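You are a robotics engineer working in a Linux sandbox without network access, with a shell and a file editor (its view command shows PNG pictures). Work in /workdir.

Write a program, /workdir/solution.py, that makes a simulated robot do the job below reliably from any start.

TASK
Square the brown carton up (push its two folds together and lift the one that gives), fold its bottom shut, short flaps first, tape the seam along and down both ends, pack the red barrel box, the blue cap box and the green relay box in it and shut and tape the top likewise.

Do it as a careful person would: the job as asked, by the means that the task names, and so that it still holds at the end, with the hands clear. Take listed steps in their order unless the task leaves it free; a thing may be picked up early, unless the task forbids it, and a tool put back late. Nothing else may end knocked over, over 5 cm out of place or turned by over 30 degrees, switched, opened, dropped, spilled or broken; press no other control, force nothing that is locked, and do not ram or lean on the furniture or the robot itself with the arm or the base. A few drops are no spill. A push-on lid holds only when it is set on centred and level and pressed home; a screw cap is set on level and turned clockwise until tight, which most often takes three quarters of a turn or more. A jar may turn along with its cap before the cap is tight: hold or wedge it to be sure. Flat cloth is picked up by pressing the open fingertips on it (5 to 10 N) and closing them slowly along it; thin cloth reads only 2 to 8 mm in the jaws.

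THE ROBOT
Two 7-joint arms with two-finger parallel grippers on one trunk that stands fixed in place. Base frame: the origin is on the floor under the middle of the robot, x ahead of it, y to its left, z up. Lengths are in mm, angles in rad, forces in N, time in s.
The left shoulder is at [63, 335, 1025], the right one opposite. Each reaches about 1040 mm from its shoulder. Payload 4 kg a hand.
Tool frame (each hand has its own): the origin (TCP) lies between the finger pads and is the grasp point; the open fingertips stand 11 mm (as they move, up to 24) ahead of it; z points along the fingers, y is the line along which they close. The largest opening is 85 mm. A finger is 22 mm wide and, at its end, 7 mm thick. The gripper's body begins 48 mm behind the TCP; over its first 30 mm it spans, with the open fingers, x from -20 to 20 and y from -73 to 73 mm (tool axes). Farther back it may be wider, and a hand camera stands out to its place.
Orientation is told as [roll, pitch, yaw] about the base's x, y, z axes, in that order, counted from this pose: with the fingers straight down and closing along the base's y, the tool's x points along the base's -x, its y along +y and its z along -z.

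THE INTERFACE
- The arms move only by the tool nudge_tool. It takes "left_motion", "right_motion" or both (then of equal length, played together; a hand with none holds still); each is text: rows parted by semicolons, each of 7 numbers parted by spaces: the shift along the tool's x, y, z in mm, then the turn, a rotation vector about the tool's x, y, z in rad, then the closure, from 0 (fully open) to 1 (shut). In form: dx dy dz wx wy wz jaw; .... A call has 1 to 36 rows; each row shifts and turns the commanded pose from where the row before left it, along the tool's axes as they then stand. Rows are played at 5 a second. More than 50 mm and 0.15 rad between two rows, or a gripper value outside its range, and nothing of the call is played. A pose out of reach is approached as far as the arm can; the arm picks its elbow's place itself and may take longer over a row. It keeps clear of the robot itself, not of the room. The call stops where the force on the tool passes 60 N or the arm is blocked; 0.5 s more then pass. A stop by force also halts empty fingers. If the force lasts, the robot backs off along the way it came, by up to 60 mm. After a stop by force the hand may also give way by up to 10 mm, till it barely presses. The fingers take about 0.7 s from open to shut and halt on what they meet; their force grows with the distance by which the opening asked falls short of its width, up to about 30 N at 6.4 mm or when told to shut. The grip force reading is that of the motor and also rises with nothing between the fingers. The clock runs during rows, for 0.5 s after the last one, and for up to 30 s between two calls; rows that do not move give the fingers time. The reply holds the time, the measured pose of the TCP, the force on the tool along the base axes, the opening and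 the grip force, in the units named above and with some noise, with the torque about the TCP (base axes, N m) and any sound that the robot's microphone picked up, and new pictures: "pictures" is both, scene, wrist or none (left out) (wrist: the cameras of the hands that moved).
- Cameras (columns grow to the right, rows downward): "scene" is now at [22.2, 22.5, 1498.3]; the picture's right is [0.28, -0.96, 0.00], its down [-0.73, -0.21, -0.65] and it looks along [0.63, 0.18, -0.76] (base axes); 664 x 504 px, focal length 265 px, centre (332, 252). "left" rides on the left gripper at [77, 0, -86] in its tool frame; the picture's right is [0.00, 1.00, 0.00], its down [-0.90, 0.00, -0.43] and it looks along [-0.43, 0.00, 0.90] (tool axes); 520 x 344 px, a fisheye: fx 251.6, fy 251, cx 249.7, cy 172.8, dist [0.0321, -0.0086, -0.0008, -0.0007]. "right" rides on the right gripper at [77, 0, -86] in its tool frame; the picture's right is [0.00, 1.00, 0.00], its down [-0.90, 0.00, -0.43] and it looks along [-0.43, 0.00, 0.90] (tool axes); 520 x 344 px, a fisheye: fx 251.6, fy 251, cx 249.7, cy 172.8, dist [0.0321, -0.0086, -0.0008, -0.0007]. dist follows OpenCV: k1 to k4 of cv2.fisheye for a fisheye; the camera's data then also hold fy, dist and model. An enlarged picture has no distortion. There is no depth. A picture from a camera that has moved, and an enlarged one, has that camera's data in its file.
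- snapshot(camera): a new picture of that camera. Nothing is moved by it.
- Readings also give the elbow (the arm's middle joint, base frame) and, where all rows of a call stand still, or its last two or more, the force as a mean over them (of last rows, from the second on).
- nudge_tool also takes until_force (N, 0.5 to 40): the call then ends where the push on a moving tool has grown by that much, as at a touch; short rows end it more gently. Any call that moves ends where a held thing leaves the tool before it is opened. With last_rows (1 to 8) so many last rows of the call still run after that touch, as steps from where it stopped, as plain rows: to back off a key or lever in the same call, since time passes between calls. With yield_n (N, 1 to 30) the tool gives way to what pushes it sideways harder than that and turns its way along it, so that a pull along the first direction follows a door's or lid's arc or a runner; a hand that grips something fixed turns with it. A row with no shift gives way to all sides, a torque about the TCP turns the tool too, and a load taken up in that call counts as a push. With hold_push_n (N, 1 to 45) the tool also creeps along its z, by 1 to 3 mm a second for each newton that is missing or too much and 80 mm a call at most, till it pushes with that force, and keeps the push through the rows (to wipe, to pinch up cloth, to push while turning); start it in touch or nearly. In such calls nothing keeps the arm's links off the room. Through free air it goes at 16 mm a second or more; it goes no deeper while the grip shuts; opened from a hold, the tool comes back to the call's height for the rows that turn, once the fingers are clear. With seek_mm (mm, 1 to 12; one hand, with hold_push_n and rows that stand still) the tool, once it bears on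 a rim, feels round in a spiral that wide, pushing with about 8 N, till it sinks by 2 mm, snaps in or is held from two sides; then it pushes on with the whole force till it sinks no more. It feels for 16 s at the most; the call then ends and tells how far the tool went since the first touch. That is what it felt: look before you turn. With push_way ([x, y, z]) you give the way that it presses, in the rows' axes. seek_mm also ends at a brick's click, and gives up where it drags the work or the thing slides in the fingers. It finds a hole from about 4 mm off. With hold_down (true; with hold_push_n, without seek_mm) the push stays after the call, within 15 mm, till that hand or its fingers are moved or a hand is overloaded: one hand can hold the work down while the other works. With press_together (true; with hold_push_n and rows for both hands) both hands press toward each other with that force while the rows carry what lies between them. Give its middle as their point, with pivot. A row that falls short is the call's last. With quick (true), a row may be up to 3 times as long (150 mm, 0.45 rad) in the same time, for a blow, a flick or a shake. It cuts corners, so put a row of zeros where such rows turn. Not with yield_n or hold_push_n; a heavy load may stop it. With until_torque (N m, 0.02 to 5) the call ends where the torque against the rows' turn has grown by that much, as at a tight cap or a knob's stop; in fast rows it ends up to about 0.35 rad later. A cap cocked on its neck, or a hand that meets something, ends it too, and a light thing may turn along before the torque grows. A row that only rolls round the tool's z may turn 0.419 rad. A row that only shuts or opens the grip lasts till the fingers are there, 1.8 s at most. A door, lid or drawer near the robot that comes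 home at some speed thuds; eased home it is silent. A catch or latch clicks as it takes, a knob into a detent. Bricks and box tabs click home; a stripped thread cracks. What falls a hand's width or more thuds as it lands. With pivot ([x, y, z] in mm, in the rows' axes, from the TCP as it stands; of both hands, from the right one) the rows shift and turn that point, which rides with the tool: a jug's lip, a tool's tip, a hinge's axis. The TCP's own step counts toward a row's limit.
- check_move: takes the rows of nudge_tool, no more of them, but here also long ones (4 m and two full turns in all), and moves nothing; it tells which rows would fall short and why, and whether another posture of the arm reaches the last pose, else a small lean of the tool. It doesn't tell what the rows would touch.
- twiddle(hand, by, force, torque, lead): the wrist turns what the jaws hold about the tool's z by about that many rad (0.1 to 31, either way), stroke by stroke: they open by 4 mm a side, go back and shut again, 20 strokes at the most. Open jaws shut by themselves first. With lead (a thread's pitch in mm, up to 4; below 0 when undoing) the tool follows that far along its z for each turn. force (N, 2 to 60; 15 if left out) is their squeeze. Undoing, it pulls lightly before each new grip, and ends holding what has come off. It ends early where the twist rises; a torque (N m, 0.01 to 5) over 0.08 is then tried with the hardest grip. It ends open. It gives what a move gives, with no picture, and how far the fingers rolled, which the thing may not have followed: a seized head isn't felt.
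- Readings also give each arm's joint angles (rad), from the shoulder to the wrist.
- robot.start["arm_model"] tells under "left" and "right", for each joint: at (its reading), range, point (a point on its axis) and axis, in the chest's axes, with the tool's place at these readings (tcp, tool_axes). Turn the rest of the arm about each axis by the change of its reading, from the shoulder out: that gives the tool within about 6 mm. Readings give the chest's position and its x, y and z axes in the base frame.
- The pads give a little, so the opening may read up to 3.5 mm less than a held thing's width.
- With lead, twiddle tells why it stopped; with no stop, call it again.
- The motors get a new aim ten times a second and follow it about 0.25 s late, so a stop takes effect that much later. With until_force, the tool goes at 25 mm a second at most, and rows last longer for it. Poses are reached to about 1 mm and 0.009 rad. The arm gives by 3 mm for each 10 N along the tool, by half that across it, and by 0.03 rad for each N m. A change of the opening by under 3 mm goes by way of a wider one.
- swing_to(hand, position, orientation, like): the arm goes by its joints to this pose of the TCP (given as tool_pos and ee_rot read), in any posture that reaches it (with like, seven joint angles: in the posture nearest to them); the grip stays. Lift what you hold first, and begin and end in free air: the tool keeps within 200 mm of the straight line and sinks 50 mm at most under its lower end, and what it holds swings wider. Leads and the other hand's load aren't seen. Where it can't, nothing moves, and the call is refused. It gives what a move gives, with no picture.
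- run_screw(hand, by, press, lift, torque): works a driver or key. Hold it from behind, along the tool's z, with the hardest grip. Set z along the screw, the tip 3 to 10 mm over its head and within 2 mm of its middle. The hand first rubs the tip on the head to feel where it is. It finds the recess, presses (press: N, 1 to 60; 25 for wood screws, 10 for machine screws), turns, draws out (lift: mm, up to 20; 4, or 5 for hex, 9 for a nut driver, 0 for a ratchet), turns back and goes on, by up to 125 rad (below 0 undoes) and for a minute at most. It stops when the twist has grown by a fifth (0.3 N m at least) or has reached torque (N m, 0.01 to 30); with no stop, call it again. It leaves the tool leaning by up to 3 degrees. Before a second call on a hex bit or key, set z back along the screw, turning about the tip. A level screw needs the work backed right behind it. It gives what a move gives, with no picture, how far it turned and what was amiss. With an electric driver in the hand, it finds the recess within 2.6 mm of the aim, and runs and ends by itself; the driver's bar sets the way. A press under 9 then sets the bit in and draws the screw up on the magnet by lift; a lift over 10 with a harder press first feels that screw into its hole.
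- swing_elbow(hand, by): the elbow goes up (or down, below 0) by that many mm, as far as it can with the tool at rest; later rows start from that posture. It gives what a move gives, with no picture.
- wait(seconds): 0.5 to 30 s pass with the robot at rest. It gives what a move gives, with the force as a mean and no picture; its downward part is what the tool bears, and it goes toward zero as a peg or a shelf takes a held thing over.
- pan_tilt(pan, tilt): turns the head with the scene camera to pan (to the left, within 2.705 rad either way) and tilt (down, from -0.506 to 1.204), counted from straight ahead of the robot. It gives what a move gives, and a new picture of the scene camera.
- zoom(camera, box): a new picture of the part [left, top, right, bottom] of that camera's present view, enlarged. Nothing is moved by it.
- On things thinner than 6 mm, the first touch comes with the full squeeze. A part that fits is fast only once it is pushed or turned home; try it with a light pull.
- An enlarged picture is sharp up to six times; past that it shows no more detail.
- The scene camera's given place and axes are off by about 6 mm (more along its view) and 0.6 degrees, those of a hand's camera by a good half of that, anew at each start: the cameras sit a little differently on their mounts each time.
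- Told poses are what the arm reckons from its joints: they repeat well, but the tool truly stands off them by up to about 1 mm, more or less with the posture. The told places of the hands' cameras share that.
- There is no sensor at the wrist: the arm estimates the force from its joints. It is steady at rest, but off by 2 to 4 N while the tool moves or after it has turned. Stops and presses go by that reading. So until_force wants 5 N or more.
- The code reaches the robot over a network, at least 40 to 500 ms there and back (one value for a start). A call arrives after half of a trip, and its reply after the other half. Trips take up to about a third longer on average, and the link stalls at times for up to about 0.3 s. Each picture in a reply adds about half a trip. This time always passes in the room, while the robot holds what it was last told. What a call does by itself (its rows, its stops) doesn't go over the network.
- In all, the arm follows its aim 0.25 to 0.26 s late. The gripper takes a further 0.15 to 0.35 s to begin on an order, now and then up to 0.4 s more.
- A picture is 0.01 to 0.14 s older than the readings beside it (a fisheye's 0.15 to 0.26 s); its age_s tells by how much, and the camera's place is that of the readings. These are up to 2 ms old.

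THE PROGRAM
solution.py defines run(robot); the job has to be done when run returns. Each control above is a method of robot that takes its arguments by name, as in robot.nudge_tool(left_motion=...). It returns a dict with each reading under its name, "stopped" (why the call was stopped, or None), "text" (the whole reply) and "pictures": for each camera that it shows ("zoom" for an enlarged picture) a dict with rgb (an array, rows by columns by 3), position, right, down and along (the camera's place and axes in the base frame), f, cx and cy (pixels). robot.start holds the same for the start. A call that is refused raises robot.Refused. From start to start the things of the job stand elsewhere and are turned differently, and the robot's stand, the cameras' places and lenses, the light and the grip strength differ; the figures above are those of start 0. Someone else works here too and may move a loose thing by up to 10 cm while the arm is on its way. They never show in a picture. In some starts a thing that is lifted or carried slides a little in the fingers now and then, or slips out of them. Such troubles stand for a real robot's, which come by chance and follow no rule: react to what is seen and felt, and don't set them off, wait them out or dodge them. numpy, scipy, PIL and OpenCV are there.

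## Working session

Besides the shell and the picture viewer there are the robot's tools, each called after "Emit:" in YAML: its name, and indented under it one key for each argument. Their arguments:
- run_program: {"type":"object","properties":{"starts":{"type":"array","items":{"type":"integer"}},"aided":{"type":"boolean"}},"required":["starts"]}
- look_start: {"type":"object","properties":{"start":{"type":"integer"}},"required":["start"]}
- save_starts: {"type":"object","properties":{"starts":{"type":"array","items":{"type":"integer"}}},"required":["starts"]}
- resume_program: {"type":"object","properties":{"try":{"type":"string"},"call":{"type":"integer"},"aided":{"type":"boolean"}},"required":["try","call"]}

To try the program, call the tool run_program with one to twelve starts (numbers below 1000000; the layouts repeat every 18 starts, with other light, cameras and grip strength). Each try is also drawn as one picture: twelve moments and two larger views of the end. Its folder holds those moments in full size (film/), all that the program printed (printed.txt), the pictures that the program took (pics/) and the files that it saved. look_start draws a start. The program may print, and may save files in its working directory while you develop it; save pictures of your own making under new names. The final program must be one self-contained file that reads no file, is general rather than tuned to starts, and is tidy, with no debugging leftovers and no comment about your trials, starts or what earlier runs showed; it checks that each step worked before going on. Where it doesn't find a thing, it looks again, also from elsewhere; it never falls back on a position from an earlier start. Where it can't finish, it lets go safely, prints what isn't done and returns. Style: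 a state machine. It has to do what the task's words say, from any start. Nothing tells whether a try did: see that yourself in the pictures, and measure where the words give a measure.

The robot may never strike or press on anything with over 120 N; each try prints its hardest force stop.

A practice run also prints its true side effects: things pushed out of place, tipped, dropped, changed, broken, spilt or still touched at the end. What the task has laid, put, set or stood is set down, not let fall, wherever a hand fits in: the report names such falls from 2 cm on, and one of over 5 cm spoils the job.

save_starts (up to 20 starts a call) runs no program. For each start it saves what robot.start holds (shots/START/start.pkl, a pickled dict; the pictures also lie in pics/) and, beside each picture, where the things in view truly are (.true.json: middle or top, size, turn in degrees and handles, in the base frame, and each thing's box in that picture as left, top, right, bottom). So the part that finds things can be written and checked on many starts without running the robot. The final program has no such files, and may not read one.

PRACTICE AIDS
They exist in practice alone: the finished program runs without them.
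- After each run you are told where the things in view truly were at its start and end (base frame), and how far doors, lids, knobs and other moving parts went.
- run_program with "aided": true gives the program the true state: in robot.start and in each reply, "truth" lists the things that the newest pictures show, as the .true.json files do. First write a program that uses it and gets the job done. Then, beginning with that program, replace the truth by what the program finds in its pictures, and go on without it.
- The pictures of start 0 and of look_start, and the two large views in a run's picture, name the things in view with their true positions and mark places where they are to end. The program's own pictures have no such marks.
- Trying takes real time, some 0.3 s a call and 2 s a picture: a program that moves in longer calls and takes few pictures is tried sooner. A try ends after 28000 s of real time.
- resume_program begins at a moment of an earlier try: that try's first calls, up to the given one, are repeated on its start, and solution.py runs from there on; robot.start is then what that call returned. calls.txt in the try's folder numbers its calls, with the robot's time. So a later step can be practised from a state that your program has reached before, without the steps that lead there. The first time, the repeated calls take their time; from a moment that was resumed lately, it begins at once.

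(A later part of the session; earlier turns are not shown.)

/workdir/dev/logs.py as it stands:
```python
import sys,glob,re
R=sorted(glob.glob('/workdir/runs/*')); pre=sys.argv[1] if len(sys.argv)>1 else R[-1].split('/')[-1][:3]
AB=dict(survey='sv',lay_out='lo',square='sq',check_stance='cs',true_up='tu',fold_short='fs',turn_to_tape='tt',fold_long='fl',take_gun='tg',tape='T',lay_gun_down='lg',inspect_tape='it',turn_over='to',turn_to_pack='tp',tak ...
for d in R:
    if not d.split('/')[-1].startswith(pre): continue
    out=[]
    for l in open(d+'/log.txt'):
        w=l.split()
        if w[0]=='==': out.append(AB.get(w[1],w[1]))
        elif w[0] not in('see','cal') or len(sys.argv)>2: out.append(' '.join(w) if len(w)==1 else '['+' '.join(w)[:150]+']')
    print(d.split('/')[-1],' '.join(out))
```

```bash
cd /workdir; python3 dev/logs.py
```

```text
047_start0 sv [SEE m lying 598,78,90,88,0,0 m0.05 e3,-7,0] lo lo sq cs tu tu fs [AT fold_short:14] [!! fold_short: the short flaps are not folded @130] rec fs [SEE m invert 524,43,91,2,0,0 m0.20 e0,-1,0] [SEE c invert 524,43,91,2,0,0 m0.20 e0,-1,0] [AT fold_short:14] [!! fold_short: the short flaps are not folded @148] rec fs [SEE m invert 525,42,91,3,0,0 m0.20 e0,-1,-1] [SEE c invert 524,42,91,3,0,0 m0.19 e0,-1,-1] [AT fold_short:14] [!! fold_short: the short flaps are not folded @166] rec fs [SEE m invert 524,42,91,2,0,0 m0.20 e0,-1,-1] [SEE c invert 524,42,91,2,0,0 m0.19 e0,-1,-1] [AT fold_short:14] [!! fold_short: the short flaps are not folded @184] rec fs [SEE m invert 524,41,91,3,0,0 m0.20 e0,-1,-1] [SEE c invert 524,42,92,3,0,0 m0.20 e0,-1,0] [AT fold_short:14] [!! fold_short: the short flaps are not folded @202] [!! Not done: fold the bottom shut, tape the bottom, pack the red box, pack the green box, pack the blue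 box, fold the top shut, tape the top @202]
047_start1 sv [SEE m lying 540,107,103,88,0,0 m0.07 e11,-2,0] lo lo sq cs tu tu fs tt fl tg [SEE c orange 503,-379,10,0 m0.06 e-6,2,0] T H2 H1 H2 H2 H2 H4 [STOP 201 tape:28 stopped in row 4 (right hand): the force on the tool changed] [AT tape:28/roll:1] [!! tape: stopped in row 4 (right hand): the force on the tool changed by as much as was asked; the commanded pose now lies on the row's line, as far a] rec lg it C0.01 C0.02 [!! inspect_tape: the bottom is not wholly taped @215] tg [SEE c orange 503,-375,10,0 m0.07 e-6,2,0] T H2 H2 H3 H2 H3 [INHAND red tape 4,1,0 tilt 90 @245 tape:23 w22] H4 [STOP 247 tape:25 stopped in row 16 (right hand): the force on the tool change] [AT tape:25/roll:1] [!! tape: stopped in row 16 (right hand): the force on the tool changed by as much as was asked; the commanded pose now lies on the row's line, as far ] rec lg it C0.01 C0.01 [!! inspect_tape: the bottom is not wholly taped @262] tg [INHAND red tape 4,1,0 tilt 87 @274 take_gun:11 w22] T H3 H3 H3 H3 H3 H5 [STOP 297 tape:28 stopped in row 13 (right hand): the force on the tool change] [AT tape:28/roll:1] [!! tape: stopped in row 13 (right hand): the force on the tool changed by as much as was asked; the commanded pose now lies on the row's line, as far ] rec lg it C0.03 C0.01 [!! inspect_tape: the bottom is not wholly taped @311] tg T H1 H1 H2 H1 H1 [INHAND red tape 4,1,1 tilt 90 @341 tape:23 w22] H4 H4 [STOP 352 tape:32 stopped in row 11 (right hand): the force on the tool change] [AT tape:32/roll:1] [!! tape: stopped in row 11 (right hand): the force on the tool changed by as much as was asked; the commanded pose now lies on the row's line, as far ] rec lg it C0.46 C0.05 [!! inspect_tape: the bottom is not wholly taped @366] tg [SEE c orange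 501,-377,10,0 m0.07 e-6,1,0] T H2 H2 H3 H2 H2 [INHAND red tape 4,2,0 tilt 90 @396 tape:23 w22] H4 [STOP 401 tape:28 stopped in row 13 (right hand): the force on the tool change] [AT tape:28/roll:1] [!! tape: stopped in row 13 (right hand): the force on the tool changed by as much as was asked; the commanded pose now lies on the row's line, as far ] rec lg it C0.48 C0.02 [!! inspect_tape: the bottom is not wholly taped @415] tg [INHAND red tape 4,0,0 tilt 90 @428 take_gun:11 w22] T H1 H1 H2 H2 H2 H4 [STOP 450 tape:28 stopped in row 5 (right hand): the force on the tool changed] [AT tape:28/roll:1] [!! tape: stopped in row 5 (right hand): the force on the tool changed by as much as was asked; the commanded pose now lies on the row's line, as far a] rec lg it C0.46 C0.00 [!! inspect_tape: the bottom is not wholly taped @464] tg [SEE c orange 502,-375,10,0 m0.06 e-6,2,0] [INHAND red tape 4,1,1 tilt 90 @477 take_gun:11 w22] T H2 H2 H3 H3 H3 H5 [STOP 496 tape:25 stopped in row 19 (right hand): the force on the tool change] [AT tape:25/roll:1] [!! tape: stopped in row 19 (right hand): the force on the tool changed by as much as was asked; the commanded pose now lies on the row's line, as far ] rec lg it C0.47 C0.01 [!! inspect_tape: the bottom is not wholly taped @511] tg [SEE c orange 502,-375,10,0 m0.06 e-6,2,-1] [INHAND red tape 4,1,1 tilt 90 @524 take_gun:11 w22] T H2 H2 H3 H2 H2 H4 H4 [STOP 552 tape:32 stopped in row 13 (right hand): the force on the tool change] [AT tape:32/roll:1] [!! tape: stopped in row 13 (right hand): the force on the tool changed by as much as was asked; the commanded pose now lies on the row's line, as far ] rec lg it C0.48 C0.05 [!! inspect_tape: the bottom is not wholly taped @566] tg T H2 H2 H2 H2 H2 H4 [STOP 601 tape:28 stopped in row 17 (right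 hand): the force on the tool change] [AT tape:28/roll:1] [!! tape: stopped in row 17 (right hand): the force on the tool changed by as much as was asked; the commanded pose now lies on the row's line, as far ] rec lg it C0.47 C0.04 [!! inspect_tape: the bottom is not wholly taped @615] tg T H2 H2 H3 H2 H2 H5 H5 [INHAND red tape 4,-2,1 tilt 89 @658 tape:33 w23] lg it C0.49 C0.13 C0.15 to cs to cs to cs tp tb pb tb pb [STOP 796 pack_box:18 stopped in row 3 (left hand): the force on the tool changed] tb pb [INHAND green rel -4,1,13 tilt 0 @810 pack_box:7 w46] [STOP 813 pack_box:10 stopped in row 2 (left hand): the force on the tool changed] tb fs tt fl [STOP 862 fold_long:17 stopped in row 3 (left hand): the force on the tool changed] [SEE m uprigh 408,-29,11,-3,78,54 m0.33 e-2,-1,0] [SEE m uprigh 408,-29,11,-3,78,54 m0.32 e-2,-1,0] [SEE m uprigh 409,-29,10,-3,78,54 m0.33 e-1,-2,-1] [SEE m uprigh 408,-31,11,-3,78,54 m0.35 e-2,-3,0] [SEE m uprigh 409,-32,8,-3,78,54 m0.36 e-1,-4,-3] [AT fold_long:24/release_flaps:7] [!! fold_long: the carton is not to be seen @890] rec fl [SEE m uprigh 410,-35,5,-6,78,96 m0.31 e0,-8,-6] [SEE m uprigh 408,-29,11,-3,78,92 m0.27 e-2,-1,0] [SEE m uprigh 409,-29,10,-3,78,93 m0.27 e-1,-1,-1] tt fl [STOP 925 fold_long:18 stopped in row 26 (right hand): the force on the tool change] [AT fold_long:18/go:1] [!! fold_long: stopped in row 26 (right hand): the force on the tool changed by as much as was asked; the commanded pose now lies on the row's line, as] rec fl [SEE m uprigh 419,-81,14,-4,78,21 m0.20 e-3,1,-1] tg [INHAND red tape 4,1,1 tilt 87 @966 take_gun:11 w22] T H2 H2 H2 H2 H2 H4 [STOP 986 tape:25 stopped in row 23 (right hand): the force on the tool change] [AT tape:25/roll:1] [!! tape: stopped in row 23 (right hand): the force on the tool changed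 by as much as was asked; the commanded pose now lies on the row's line, as far ] rec lg it C0.00 C0.04 [!! inspect_tape: the top is not wholly taped @1000] tg [INHAND red tape 4,0,0 tilt 87 @1012 take_gun:11 w22] T H2 H2 H2 H2 H2 H4 [STOP 1032 tape:25 stopped in row 23 (right hand): the force on the tool change] [AT tape:25/roll:1] [!! tape: stopped in row 23 (right hand): the force on the tool changed by as much as was asked; the commanded pose now lies on the row's line, as far ] rec lg it C0.01 C0.01 [!! inspect_tape: the top is not wholly taped @1046] tg [INHAND red tape 5,0,0 tilt 87 @1058 take_gun:11 w22] T H2 H2 H3 H2 H2 H4 [STOP 1078 tape:25 stopped in row 16 (right hand): the force on the tool change] [AT tape:25/roll:1] [!! tape: stopped in row 16 (right hand): the force on the tool changed by as much as was asked; the commanded pose now lies on the row's line, as far ] rec lg it C0.01 C0.01 [!! inspect_tape: the top is not wholly taped @1092] tg [SEE c orange 502,-376,10,0 m0.06 e-6,1,0] [INHAND red tape 5,0,0 tilt 87 @1104 take_gun:11 w22] T H2 H2 H3 H2 H2 H4 [STOP 1124 tape:25 stopped in row 14 (right hand): the force on the tool change] [AT tape:25/roll:1] [!! tape: stopped in row 14 (right hand): the force on the tool changed by as much as was asked; the commanded pose now lies on the row's line, as far ] rec lg it C0.01 C0.01 [!! inspect_tape: the top is not wholly taped @1138] [!! Not done: tape the top @1138]
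047_start10 sv [SEE m lying 639,-4,106,88,0,0 m0.10 e13,1,1] lo lo sq [STOP 66 square:28 stopped in row 27 (right hand): the arm was blocked (hand on] [AT square:28/both:2] [!! square: stopped in row 27 (right hand): the arm was blocked (hand on something outside); the commanded pose is now the measured one @66] rec cs sq lo lo sq [STOP 103 square:28 stopped in row 27 (right hand): the arm was blocked; the com] [AT square:28/both:2] [!! square: stopped in row 27 (right hand): the arm was blocked; the commanded pose is now the measured one @103] rec cs sq lo lo sq cs tu tu fs [AT fold_short:14] [!! fold_short: the short flaps are not folded @205] rec fs [SEE m invert 571,-11,91,2,0,0 m0.20 e] [SEE c invert 571,-11,91,2,0,0 m0.19 e0,-1,1] [AT fold_short:14] [!! fold_short: the short flaps are not folded @223] rec fs [SEE m invert 571,-12,91,2,0,0 m0.20 e] [SEE c invert 571,-12,91,2,0,0 m0.19 e0,-1,1] [AT fold_short:14] [!! fold_short: the short flaps are not folded @241] rec fs [SEE m invert 571,-13,91,2,0,0 m0.20 e] [SEE c invert 571,-14,91,2,0,0 m0.19 e0,-1,1] [AT fold_short:14] [!! fold_short: the short flaps are not folded @259] rec fs [SEE m invert 570,-15,91,3,0,0 m0.20 e] [SEE c invert 571,-15,91,3,0,0 m0.19 e0,-1,1] [AT fold_short:14] [!! fold_short: the short flaps are not folded @277] [!! Not done: fold the bottom shut, tape the bottom, pack the red box, pack the green box, pack the blue box, fold the top shut, tape the top @277]
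047_start2 sv [SEE m lying 601,65,90,88,0,0 m0.08 e-8,-2,0] lo lo sq cs tu tu fs tt fl tg T H8 H8 H8 H8 H8 H9 H4 lg it C0.54 C0.51 C0.14 to cs to cs tp tb pb tb pb [STOP 330 pack_box:18 stopped in row 3 (left hand): the force on the tool changed] tb pb [STOP 347 pack_box:10 stopped in row 2 (left hand): the force on the tool changed] tb fs tt fl [STOP 398 fold_long:17 stopped in row 3 (left hand): the force on the tool changed] [SEE m uprigh 532,19,-75,-4,78,54 m0.54 e1,6,-67] [SEE m uprigh 532,19,-75,-4,78,54 m0.54 e1,6,-67] [SEE m uprigh 528,26,-1,-4,78,54 m0.39 e-3,13,7] [SEE m uprigh 528,23,-3,-4,78,54 m0.36 e-3,10,5] [SEE m uprigh 587,-669,49,-4,78,54 m0.16 e56,-682,57] [SEE m uprigh 678,-333,-374,-4,78,71 m1.00 e147,-346,-6] [SEE m uprigh 676,-382,-396,-4,78,100 m0.98 e145,-395,-28] [AT fold_long:27] [!! fold_long: the long flaps are not folded @427] rec fl tt fl tg T H8 H8 H8 H8 H8 H8 H3 lg it C0.49 C0.56 C0.12 fg
047_start4 sv [SEE m lying 551,36,68,88,0,0 m0.05 e16,3,1] lo lo sq cs tu tu fs tt fl tg T H2 H2 H2 H2 H2 H4 H4 [STOP 205 tape:32 stopped in row 13 (right hand): the force on the tool change] [AT tape:32/roll:1] [!! tape: stopped in row 13 (right hand): the force on the tool changed by as much as was asked; the commanded pose now lies on the row's line, as far ] rec lg it C0.49 C0.00 [!! inspect_tape: the bottom is not wholly taped @219] tg T H2 H2 H2 H2 H2 H4 H4 lg it C0.51 C0.22 C0.16 to cs to cs tp tb pb tb pb [STOP 385 pack_box:18 stopped in row 3 (left hand): the force on the tool changed] tb pb [STOP 404 pack_box:10 stopped in row 2 (left hand): the force on the tool changed] tb fs tt fl [STOP 455 fold_long:17 stopped in row 3 (left hand): the force on the tool changed] [SEE m uprigh 471,-31,-2,-2,78,54 m0.38 e-2,-5,-3] [SEE m uprigh 472,-31,-2,-2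,78,54 m0.39 e-1,-5,-3] [SEE m uprigh 472,-31,-2,-2,78,54 m0.39 e-1,-5,-3] [SEE m uprigh 472,-34,-4,-2,78,54 m0.40 e-1,-8,-5] [SEE m uprigh 470,-23,3,-2,78,54 m0.40 e-3,3,2] [SEE m uprigh 470,-26,1,-2,78,54 m0.42 e-3,1,0] [SEE m uprigh 470,-24,2,-2,78,54 m0.41 e-3,3,1] [AT fold_long:24/release_flaps:7] [!! fold_long: the carton is not to be seen @484] rec fl [SEE m uprigh 472,-31,-2,-2,78,90 m0.33 e-1,-5,-3] [SEE m uprigh 472,-31,-2,-2,78,90 m0.32 e-1,-5,-3] tt fl tg T H2 H3 H3 H3 H3 H5 H5 lg it C0.42 C0.15 C0.12 fg
047_start7 sv [SEE m lying 482,-58,83,88,0,0 m0.04 e-8,10,1] [CAL 5 [ 4.9 -2.1 8.7 -0. -0.2 0.4] edge 247.0] lo lo sq cs tu tu fs tt fl tg T H1 H1 H1 H1 H1 H5 H5 lg it C0.22 C0.42 C0.16 to cs to cs to cs tp tb pb tb pb [INHAND green rel -1,0,18 tilt 1 @337 pack_box:7 w46] [STOP 340 pack_box:10 stopped in row 3 (left hand): the force on the tool changed] [STOP 345 pack_box:18 stopped in row 3 (left hand): the force on the tool changed] tb [SEE c blue 648,95,-49,0 m0.83 e31,22,-33] [AT take_box:20/pick:5] [!! take_box: the blue box has moved @354] rec tb [SEE m blue 616,73,2,90 m0.58 e-8,13,18] [SEE m blue 616,73,3,90 m0.58 e-8,13,19] pb [INHAND blue cap 0,1,19 tilt 0 @371 pack_box:5 w44] [STOP 376 pack_box:10 stopped in row 2 (left hand): the force on the tool changed] tb fs tt fl [STOP 425 fold_long:17 stopped in row 3 (left hand): the force on the tool changed] [SEE m uprigh 351,-33,20,-2,78,54 m0.34 e-1,-2,0] [SEE m uprigh 351,-34,20,-2,78,54 m0.35 e-1,-3,0] [SEE m uprigh 351,-33,20,-2,78,54 m0.34 e-1,-2,0] [SEE m uprigh 352,-33,20,-2,78,54 m0.35 e-1,-2,0] [SEE m uprigh 353,-34,20,-2,78,54 m0.35 e1,-3,0] [SEE m uprigh 349,-33,20,-2,78,54 m0.32 e-3,-2,0] [SEE m uprigh 349,-32,20,-2,78,54 m0.31 e-3,-1,0] [AT fold_long:24/release_flaps:7] [!! fold_long: the carton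 is not to be seen @458] rec fl [SEE m uprigh 352,-33,20,0,78,56 m0.33 e-1,-2,0] [SEE m uprigh 352,-33,20,-1,78,88 m0.28 e-1,-2,0] [SEE m uprigh 352,-33,20,0,78,91 m0.29 e-1,-2,0] [SEE m uprigh 352,-33,20,-1,78,93 m0.28 e-1,-2,0] [SEE m uprigh 354,-34,20,-1,78,93 m0.31 e1,-3,0] [SEE m uprigh 354,-34,20,-1,78,131 m0.31 e1,-3,0] [SEE m uprigh 351,-33,20,-1,78,95 m0.27 e-2,-2,0] [AT fold_long:2/look:3] [!! fold_long: the carton is not to be seen @478] rec fl [SEE m uprigh 352,-33,20,0,78,98 m0.29 e0,-2,0] [SEE m uprigh 352,-33,20,0,78,97 m0.29 e-1,-2,0] [SEE m uprigh 352,-33,20,0,78,88 m0.28 e-1,-2,0] [SEE m uprigh 352,-33,20,-1,78,89 m0.29 e-1,-2,0] [SEE m uprigh 354,-37,17,-4,78,90 m0.36 e2,-6,-3] [SEE m uprigh 349,-32,20,-1,78,94 m0.26 e-3,-1,0] [SEE m uprigh 350,-32,20,0,78,114 m0.26 e-3,-1,0] [AT fold_long:2/look:3] [!! fold_long: the carton is not to be seen @499] rec fl [SEE m uprigh 351,-33,20,-2,78,88 m0.28 e-1,-2,0] [SEE m uprigh 352,-33,20,-1,78,94 m0.29 e-1,-2,0] [SEE m uprigh 352,-33,20,0,78,91 m0.29 e-1,-2,0] [SEE m uprigh 352,-33,20,-1,78,100 m0.28 e-1,-2,0] [SEE m uprigh 353,-34,20,-1,78,91 m0.31 e1,-3,0] [SEE m uprigh 353,-34,20,-1,78,89 m0.31 e1,-3,0] [SEE m uprigh 350,-32,20,-1,78,99 m0.25 e-3,-1,0] [AT fold_long:2/look:3] [!! fold_long: the carton is not to be seen @519] rec fl [SEE m uprigh 352,-33,20,-1,78,56 m0.33 e-1,-2,0] [SEE m uprigh 351,-33,20,-1,78,90 m0.28 e-1,-2,0] [SEE m uprigh 351,-33,20,0,78,93 m0.29 e-1,-2,0] [SEE m uprigh 352,-33,20,-1,78,94 m0.29 e-1,-2,0] [SEE m uprigh 353,-33,20,-1,78,116 m0.30 e1,-2,0] [SEE m uprigh 354,-33,20,-1,78,92 m0.30 e1,-2,0] [SEE m uprigh 350,-32,20,0,78,92 m0.25 e-3,-1,0] [AT fold_long:2/look:3] [!! fold_long: the carton is not to be seen @539] [!! Not done: fold the top shut, tape the top @539]
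```

```bash
cd /workdir && ls && wc -l src/*.py dev/*.py && cat dev/build.sh
```

```text
bak
dev
pics
runs
shots
solution.py
src
start0
   120 src/a_base.py
   226 src/b_rig.py
   115 src/c_model.py
   276 src/d_eyes.py
   600 src/e_job.py
     6 dev/e1.py
    22 dev/e_tape.py
     3 dev/ed.py
    38 dev/fake.py
    53 dev/kin.py
   160 dev/lib.py
    11 dev/logs.py
     8 dev/main.py
    13 dev/mont.py
   388 dev/old_job.py
    19 dev/replay.py
    91 dev/sim.py
   112 dev/steps.py
    85 dev/stub.py
     9 dev/t1.py
    28 dev/t_fit.py
    11 dev/t_mask.py
    24 dev/vis.py
    13 dev/x_look.py
    16 dev/x_tape.py
  2447 total
#!/bin/bash
# build.sh [RUN STATE [nth]] : development build, optionally resuming at a saved state
cd /workdir; cat src/a_base.py src/b_rig.py src/c_model.py src/d_eyes.py src/e_job.py dev/stub.py dev/main.py $EXTRA > solution.py
python3 - "$@" <<'PY'
import sys,glob,pickle
r=None
if len(sys.argv)>2:
    d=glob.glob('runs/%s*'%sys.argv[1])[0]; S=[s for s in pickle.load(open(d+'/saved.pkl','rb')) if s[1]==sys.argv[2]][int(sys.argv[3]) if len(sys.argv)>3 else 0]; r=pickle.dumps(S); print(d,'call',S[0])
open('solution.py','a').write('RESUME=%r\n'%r)
PY
```

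```bash
cd /workdir && cat src/a_base.py src/b_rig.py
```

```text
"""Square a flat carton, tape its bottom, pack three boxes and tape its top.

The job is a state machine (class Job). Rig moves the arms, and Eyes finds
things by fitting their outlines to the pictures. Lengths are in mm and, but
for joint readings, angles are in degrees.
"""
import collections
import itertools
import re
from typing import NamedTuple

import cv2
import numpy as np
from scipy.optimize import least_squares, minimize
from scipy.spatial.transform import Rotation

HANDS = ('left', 'right')
SIDE = {'left': 1, 'right': -1}
TABLE = 740.0
SHUT = 1.0

# The carton, from the middle of its tube to the mid-planes of its panels.
HALF_LENGTH, HALF_WIDTH = 111.6, 76.6
SHORT_HINGE, LONG_HINGE = 44.0, 48.0
FOLD, SHORT_WALL = 110.0, 150.0
FLAP = 76.0
SKIN = 1.6
FLOOR = 7.2  # the height of the shut bottom, inside
CREASE_TIME = 12  # seconds for which a fold is held so that it takes a set
SET = .6  # the share of a fold that then stays
TAPE_CONTRAST = .08

BOXES = {'red': (128, 45, 30), 'green': (76, 46, 33), 'blue': (86, 45, 36)}


def vec(*values):
    return np.array(values, float)


def sind(angle):
    return np.sin(np.radians(angle))


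def cosd(angle):
    return np.cos(np.radians(angle))


def unit(v):
    return np.asarray(v, float) / np.linalg.norm(v)


def wrap(angle, period=360):
    return (angle + period / 2) % period - period / 2


def distance(thing, other):
    return np.linalg.norm(thing.place - other.place)


def turn(axis, angle):
    return Rotation.from_rotvec(np.radians(angle) * axis).as_matrix()


def blend(first, last, t):
    """The orientation that lies the fraction t of the way between two."""
    between = Rotation.from_matrix(last @ first.T).as_rotvec()
    return Rotation.from_rotvec(between * t).as_matrix() @ first


def axes(z, x):
    """The orientation with this z axis and its x axis nearest to x."""
    z = unit(z)
    x = unit(x - z * (x @ z))
    return np.column_stack([x, np.cross(z, x), z])


AHEAD, LEFT, UP = np.eye(3)
NEUTRAL = axes(-UP, -AHEAD)

# The tape gun, in axes that have x toward its roller and z up as it lies.
GUN_ROLLER = vec(141.5, -50.5, 0)
GUN_ROLL = vec(37, 7.5, 0)
GUN_GRIP = vec(-47, -17, 4)
GUN_HALF_WIDTH = 29.0
ROLLER_RADIUS, ROLL_RADIUS = 12.0, 55.0
GUN_HAND = turn(LEFT, 18) @ axes(-UP, AHEAD)
GUN_UPRIGHT = np.column_stack([-UP, AHEAD, -LEFT])
GUN_WIDTHS = (18, 25)
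LIFT_OFF = .7  # how far the gun is raised when its roller leaves the table

BOX_GRIP = 30.0
BOX_HAND = turn(LEFT, -10) @ axes(-UP, AHEAD)
BOX_WIDTHS = (25, 51)


class Trouble(Exception):
    """A step did not work."""


class Pose(NamedTuple):
    """A hand's grasp point, orientation and closure."""
    p: np.ndarray
    R: np.ndarray
    jaw: float

    def moved(self, shift):
        return self._replace(p=self.p + shift)

    def gripping(self, jaw):
        return self._replace(jaw=jaw)


def reach_of_tips(jaw):
    """How far the fingertips stand ahead of the grasp point."""
    return np.interp(jaw, (0, .18, .35, .6, 1), (11, 16.3, 20, 23, 24))


def tips_at(point, R, jaw, edge=0):
    """The pose with the fingertips, or their edge toward tool x, at a point."""
    return Pose(point - R @ vec(11 * edge, 0, reach_of_tips(jaw)), R, jaw)


class Arm:
    """The kinematics of one arm, to foresee the postures of a move."""

    UPPER, FORE, HAND = 421.0, 314.3, 309.5

    def __init__(self, hand, start):
        model, chest = start['arm_model'][hand], vec(*start['chest position'])
        self.side = SIDE[hand]
        self.at = np.array(model['at'])
        self.limits = np.array(model['range']).T
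        self.points = np.array(model['point']) + chest
        self.axes = np.array([unit(a) for a in model['axis']])
        self.tcp = np.array(model['tcp']) + chest
        self.R = Rotation.from_matrix(np.array(model['tool_axes']).T).as_matrix()
        self.shoulder = chest + vec(60, 335 * self.side, 0)

    def forward(self, q):
        """The tool's place and orientation, and the joints' points and axes."""
        steps = Rotation.from_rotvec(self.axes * (q - self.at)[:, None]).as_matrix()
        R, shift, points, directions = np.eye(3), np.zeros(3), [], []
        for point, axis, step in zip(self.points, self.axes, steps):
            points.append(R @ point + shift)
            directions.append(R @ axis)
            shift = shift + R @ (point - step @ point)
            R = R @ step
        return R @ self.tcp + shift, R @ self.R, np.array(points), np.array(directions)

    def follow(self, q, pose):
        """The joints after the least move to a pose; None if it is out of reach."""
        for _ in range(30):
            p, R, points, directions = self.forward(q)
            error = np.r_[(pose.p - p) / 300, Rotation.from_matrix(pose.R @ R.T).as_rotvec()]
            size = np.linalg.norm(error)
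            if size < 1e-3:
                break
            J = np.vstack([np.cross(directions, p - points).T / 300, directions.T])
            step = np.linalg.solve(J @ J.T + 1e-3 * np.eye(6), error * min(1, .3 / size))
            q = np.clip(q + J.T @ step, *self.limits)
        return q if size < .02 else None

    def swivel(self, q):
        """How far the elbow leans outward from its highest place."""
        points = self.forward(q)[2]
        along = unit(points[5] - points[1])
        up, elbow = unit(UP - along * along[2]), points[3] - points[1]
        return np.degrees(np.arctan2(self.side * np.cross(up, along) @ elbow, up @ elbow))

    def stretch(self, pose):
        """The distance from the shoulder to the wrist."""
        return np.linalg.norm(pose.p - self.HAND * pose.R[:, 2] - self.shoulder)

    def posture(self, pose, swivel=0):
        """The joints for a pose with the elbow leaning so far outward."""
        wrist = pose.p - self.HAND * pose.R[:, 2] - self.shoulder
        along, span = unit(wrist), np.clip(np.linalg.norm(wrist), 244, 733)
        foot = (self.UPPER ** 2 - self.FORE ** 2 + span ** 2) / (2 * span)
        out = turn(along, -self.side * swivel) @ unit(UP - along * along[2])
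        elbow = foot * along + np.sqrt(self.UPPER ** 2 - foot ** 2) * out
        R, q = np.eye(3), []
        for link in (elbow, wrist - elbow):
            x, y, z = R.T @ unit(link)
            sign = 1 if q or x > 0 else -1
            q += [np.arctan2(sign * y, sign * x), sign * np.arccos(z)]
            R = R @ Rotation.from_euler('ZY', q[-2:]).as_matrix()
        q += list(Rotation.from_matrix(R.T @ pose.R @ turn(UP, 180)).as_euler('ZYZ'))
        return np.array(q) * (-self.side, 1, self.side, 1, self.side, 1, self.side)


class Rig:
    """Moves the hands along paths given in the base frame."""

    ROWS = 36

    def __init__(self, robot):
        self.robot = robot
        self.reply = dict(robot.start)
        self.arms = {h: Arm(h, robot.start) for h in HANDS}
        self.aim = {h: self.measured(h, np.clip(1 - self.width(h) / 85, 0, 1)) for h in HANDS}
        self.held = {h: None for h in HANDS}  # the width of what a hand carries
        self.heard = []

    def call(self, control, **arguments):
        try:
            reply = getattr(self.robot, control)(**arguments)
        except self.robot.Refused as refusal:
            raise Trouble(f'{control} was refused: {refusal}') from refusal
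        self.reply.update(reply)
        for line in reply['text'].splitlines():
            if line.startswith('heard:'):
                self.heard += line[6:].replace(',', ' ').split()
        return reply

    def measured(self, hand, jaw=None):
        R = Rotation.from_euler('xyz', self.reply[hand + '_ee_rot']).as_matrix() @ NEUTRAL
        return Pose(vec(*self.reply[hand + '_tool_pos']), R, self.aim[hand].jaw if jaw is None else jaw)

    def joints(self, hand):
        return vec(*self.reply[hand + '_joint angles'])

    def width(self, hand):
        return self.reply[hand + '_width']

    def force(self, hand):
        return vec(*self.reply[hand + '_wrist_force'])

    def lag(self, hand):
        """How far the hand stands from where it was sent."""
        return self.measured(hand).p - self.aim[hand].p

    def wait(self, seconds):
        self.call('wait', seconds=seconds)

    def within_reach(self, hand, pose):
        """The pose, drawn toward the shoulder as far as is needed."""
        arm = self.arms[hand]
        while arm.stretch(pose) > 722:
            pose = pose.moved(2 * unit((arm.shoulder - pose.p) * (1, 1, 0)))
        return pose

    def swing(self, hand, pose, swivel=0):
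        """Go by the joints through free air, and end with the elbow high."""
        arm, pose = self.arms[hand], self.within_reach(hand, pose)
        orientation = Rotation.from_matrix(pose.R @ NEUTRAL).as_euler('xyz')
        reply = self.call('swing_to', hand=hand, position=pose.p.tolist(),
                          orientation=orientation.tolist(),
                          like=arm.posture(pose, swivel).tolist())
        if reply['stopped']:
            self.aim = {h: self.measured(h) for h in HANDS}
            raise Trouble(reply['stopped'])
        self.aim[hand] = pose.gripping(self.aim[hand].jaw)
        if pose.jaw != self.aim[hand].jaw:
            self.go(hand, pose)

    def go(self, hand, *poses, **options):
        return self.move({hand: poses}, **options)

    def both(self, path_of, **options):
        """Move the hands together, each along path_of(hand)."""
        return self.move({h: path_of(h) for h in HANDS}, **options)

    def move(self, paths, step=30, touch=None, guard=None):
        """Pass through the poses at step mm a row.

        A push of touch newtons ends the move and gives True; one of guard newtons is a trouble.
        """
        rows = self.subdivide(paths, step)
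        options = {'until_force': touch or guard} if touch or guard else {}
        while any(rows.values()):
            count, lift = self.foresee(rows)
            motions = {h + '_motion': self.text(self.aim[h], r[:count]) for h, r in rows.items()}
            stopped = self.call('nudge_tool', **motions, **options)['stopped']
            if stopped:
                count = self.row_of(stopped)
                self.aim = {h: self.measured(h, rows[h][count - 1].jaw if h in rows else None)
                            for h in HANDS}
                self.check_loads()
                if 'left the tool' not in stopped:
                    if touch is None:
                        raise Trouble(stopped)
                    return True
                # Fingertips that only pressed on something have come off it.
                rows = self.subdivide({h: r[count - 1:] for h, r in rows.items()}, step + 1)
                continue
            self.aim.update({h: r[count - 1] for h, r in rows.items()})
            self.check_loads()
            rows = {h: r[count:] for h, r in rows.items()}
            for hand in lift:
                self.call('swing_elbow', hand=hand, by=150)
        for hand in paths:
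            if np.linalg.norm(self.lag(hand)) > 12 + np.linalg.norm(self.force(hand)):
                raise Trouble(f'the {hand} hand fell short of its pose')
        return False

    def check_loads(self):
        for hand, width in self.held.items():
            if width is not None and self.width(hand) < width / 2:
                self.held[hand] = None
                raise Trouble(f'the load slipped out of the {hand} hand')

    def subdivide(self, paths, step):
        """Cut paths of equal length into rows short enough to be played."""
        rows, last = {h: [] for h in paths}, dict(self.aim)
        for poses in zip(*paths.values()):
            goal = dict(zip(paths, poses))
            count = 1 + int(max(
                max(np.linalg.norm(b.p - last[h].p) / step,
                    Rotation.from_matrix(last[h].R.T @ b.R).magnitude() / .14)
                for h, b in goal.items()))
            for h, b in goal.items():
                a = last[h]
                rows[h] += [Pose(a.p + (b.p - a.p) * t, blend(a.R, b.R, t), b.jaw)
                            for t in np.arange(1, count + 1) / count]
            last = goal
        return rows

    def foresee(self, rows):
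        """How many rows to play now, and which elbows to raise after them."""
        count, lift = self.ROWS, []
        for hand, poses in rows.items():
            arm, q = self.arms[hand], self.joints(hand)
            count, most = min(count, len(poses)), 60 if hand == 'right' and self.held[hand] else 15
            for k, pose in enumerate(poses[:count]):
                q = arm.follow(q, pose)
                if q is None and k == 0:
                    raise Trouble(f'a pose is out of reach of the {hand} arm')
                if k > 0 and (q is None or arm.swivel(q) > most):
                    count, lift = k, [hand]
                    break
        return count, lift

    @staticmethod
    def text(last, poses):
        rows = []
        for pose in poses:
            shift = last.R.T @ (pose.p - last.p)
            twist = Rotation.from_matrix(last.R.T @ pose.R).as_rotvec()
            rows.append(' '.join(f'{v:.5f}' for v in (*shift, *twist, pose.jaw)))
            last = pose
        return ';'.join(rows)

    @staticmethod
    def row_of(stopped):
        found = re.search(r'row (\d+)', stopped)
        return int(found.group(1)) if found else 1
```

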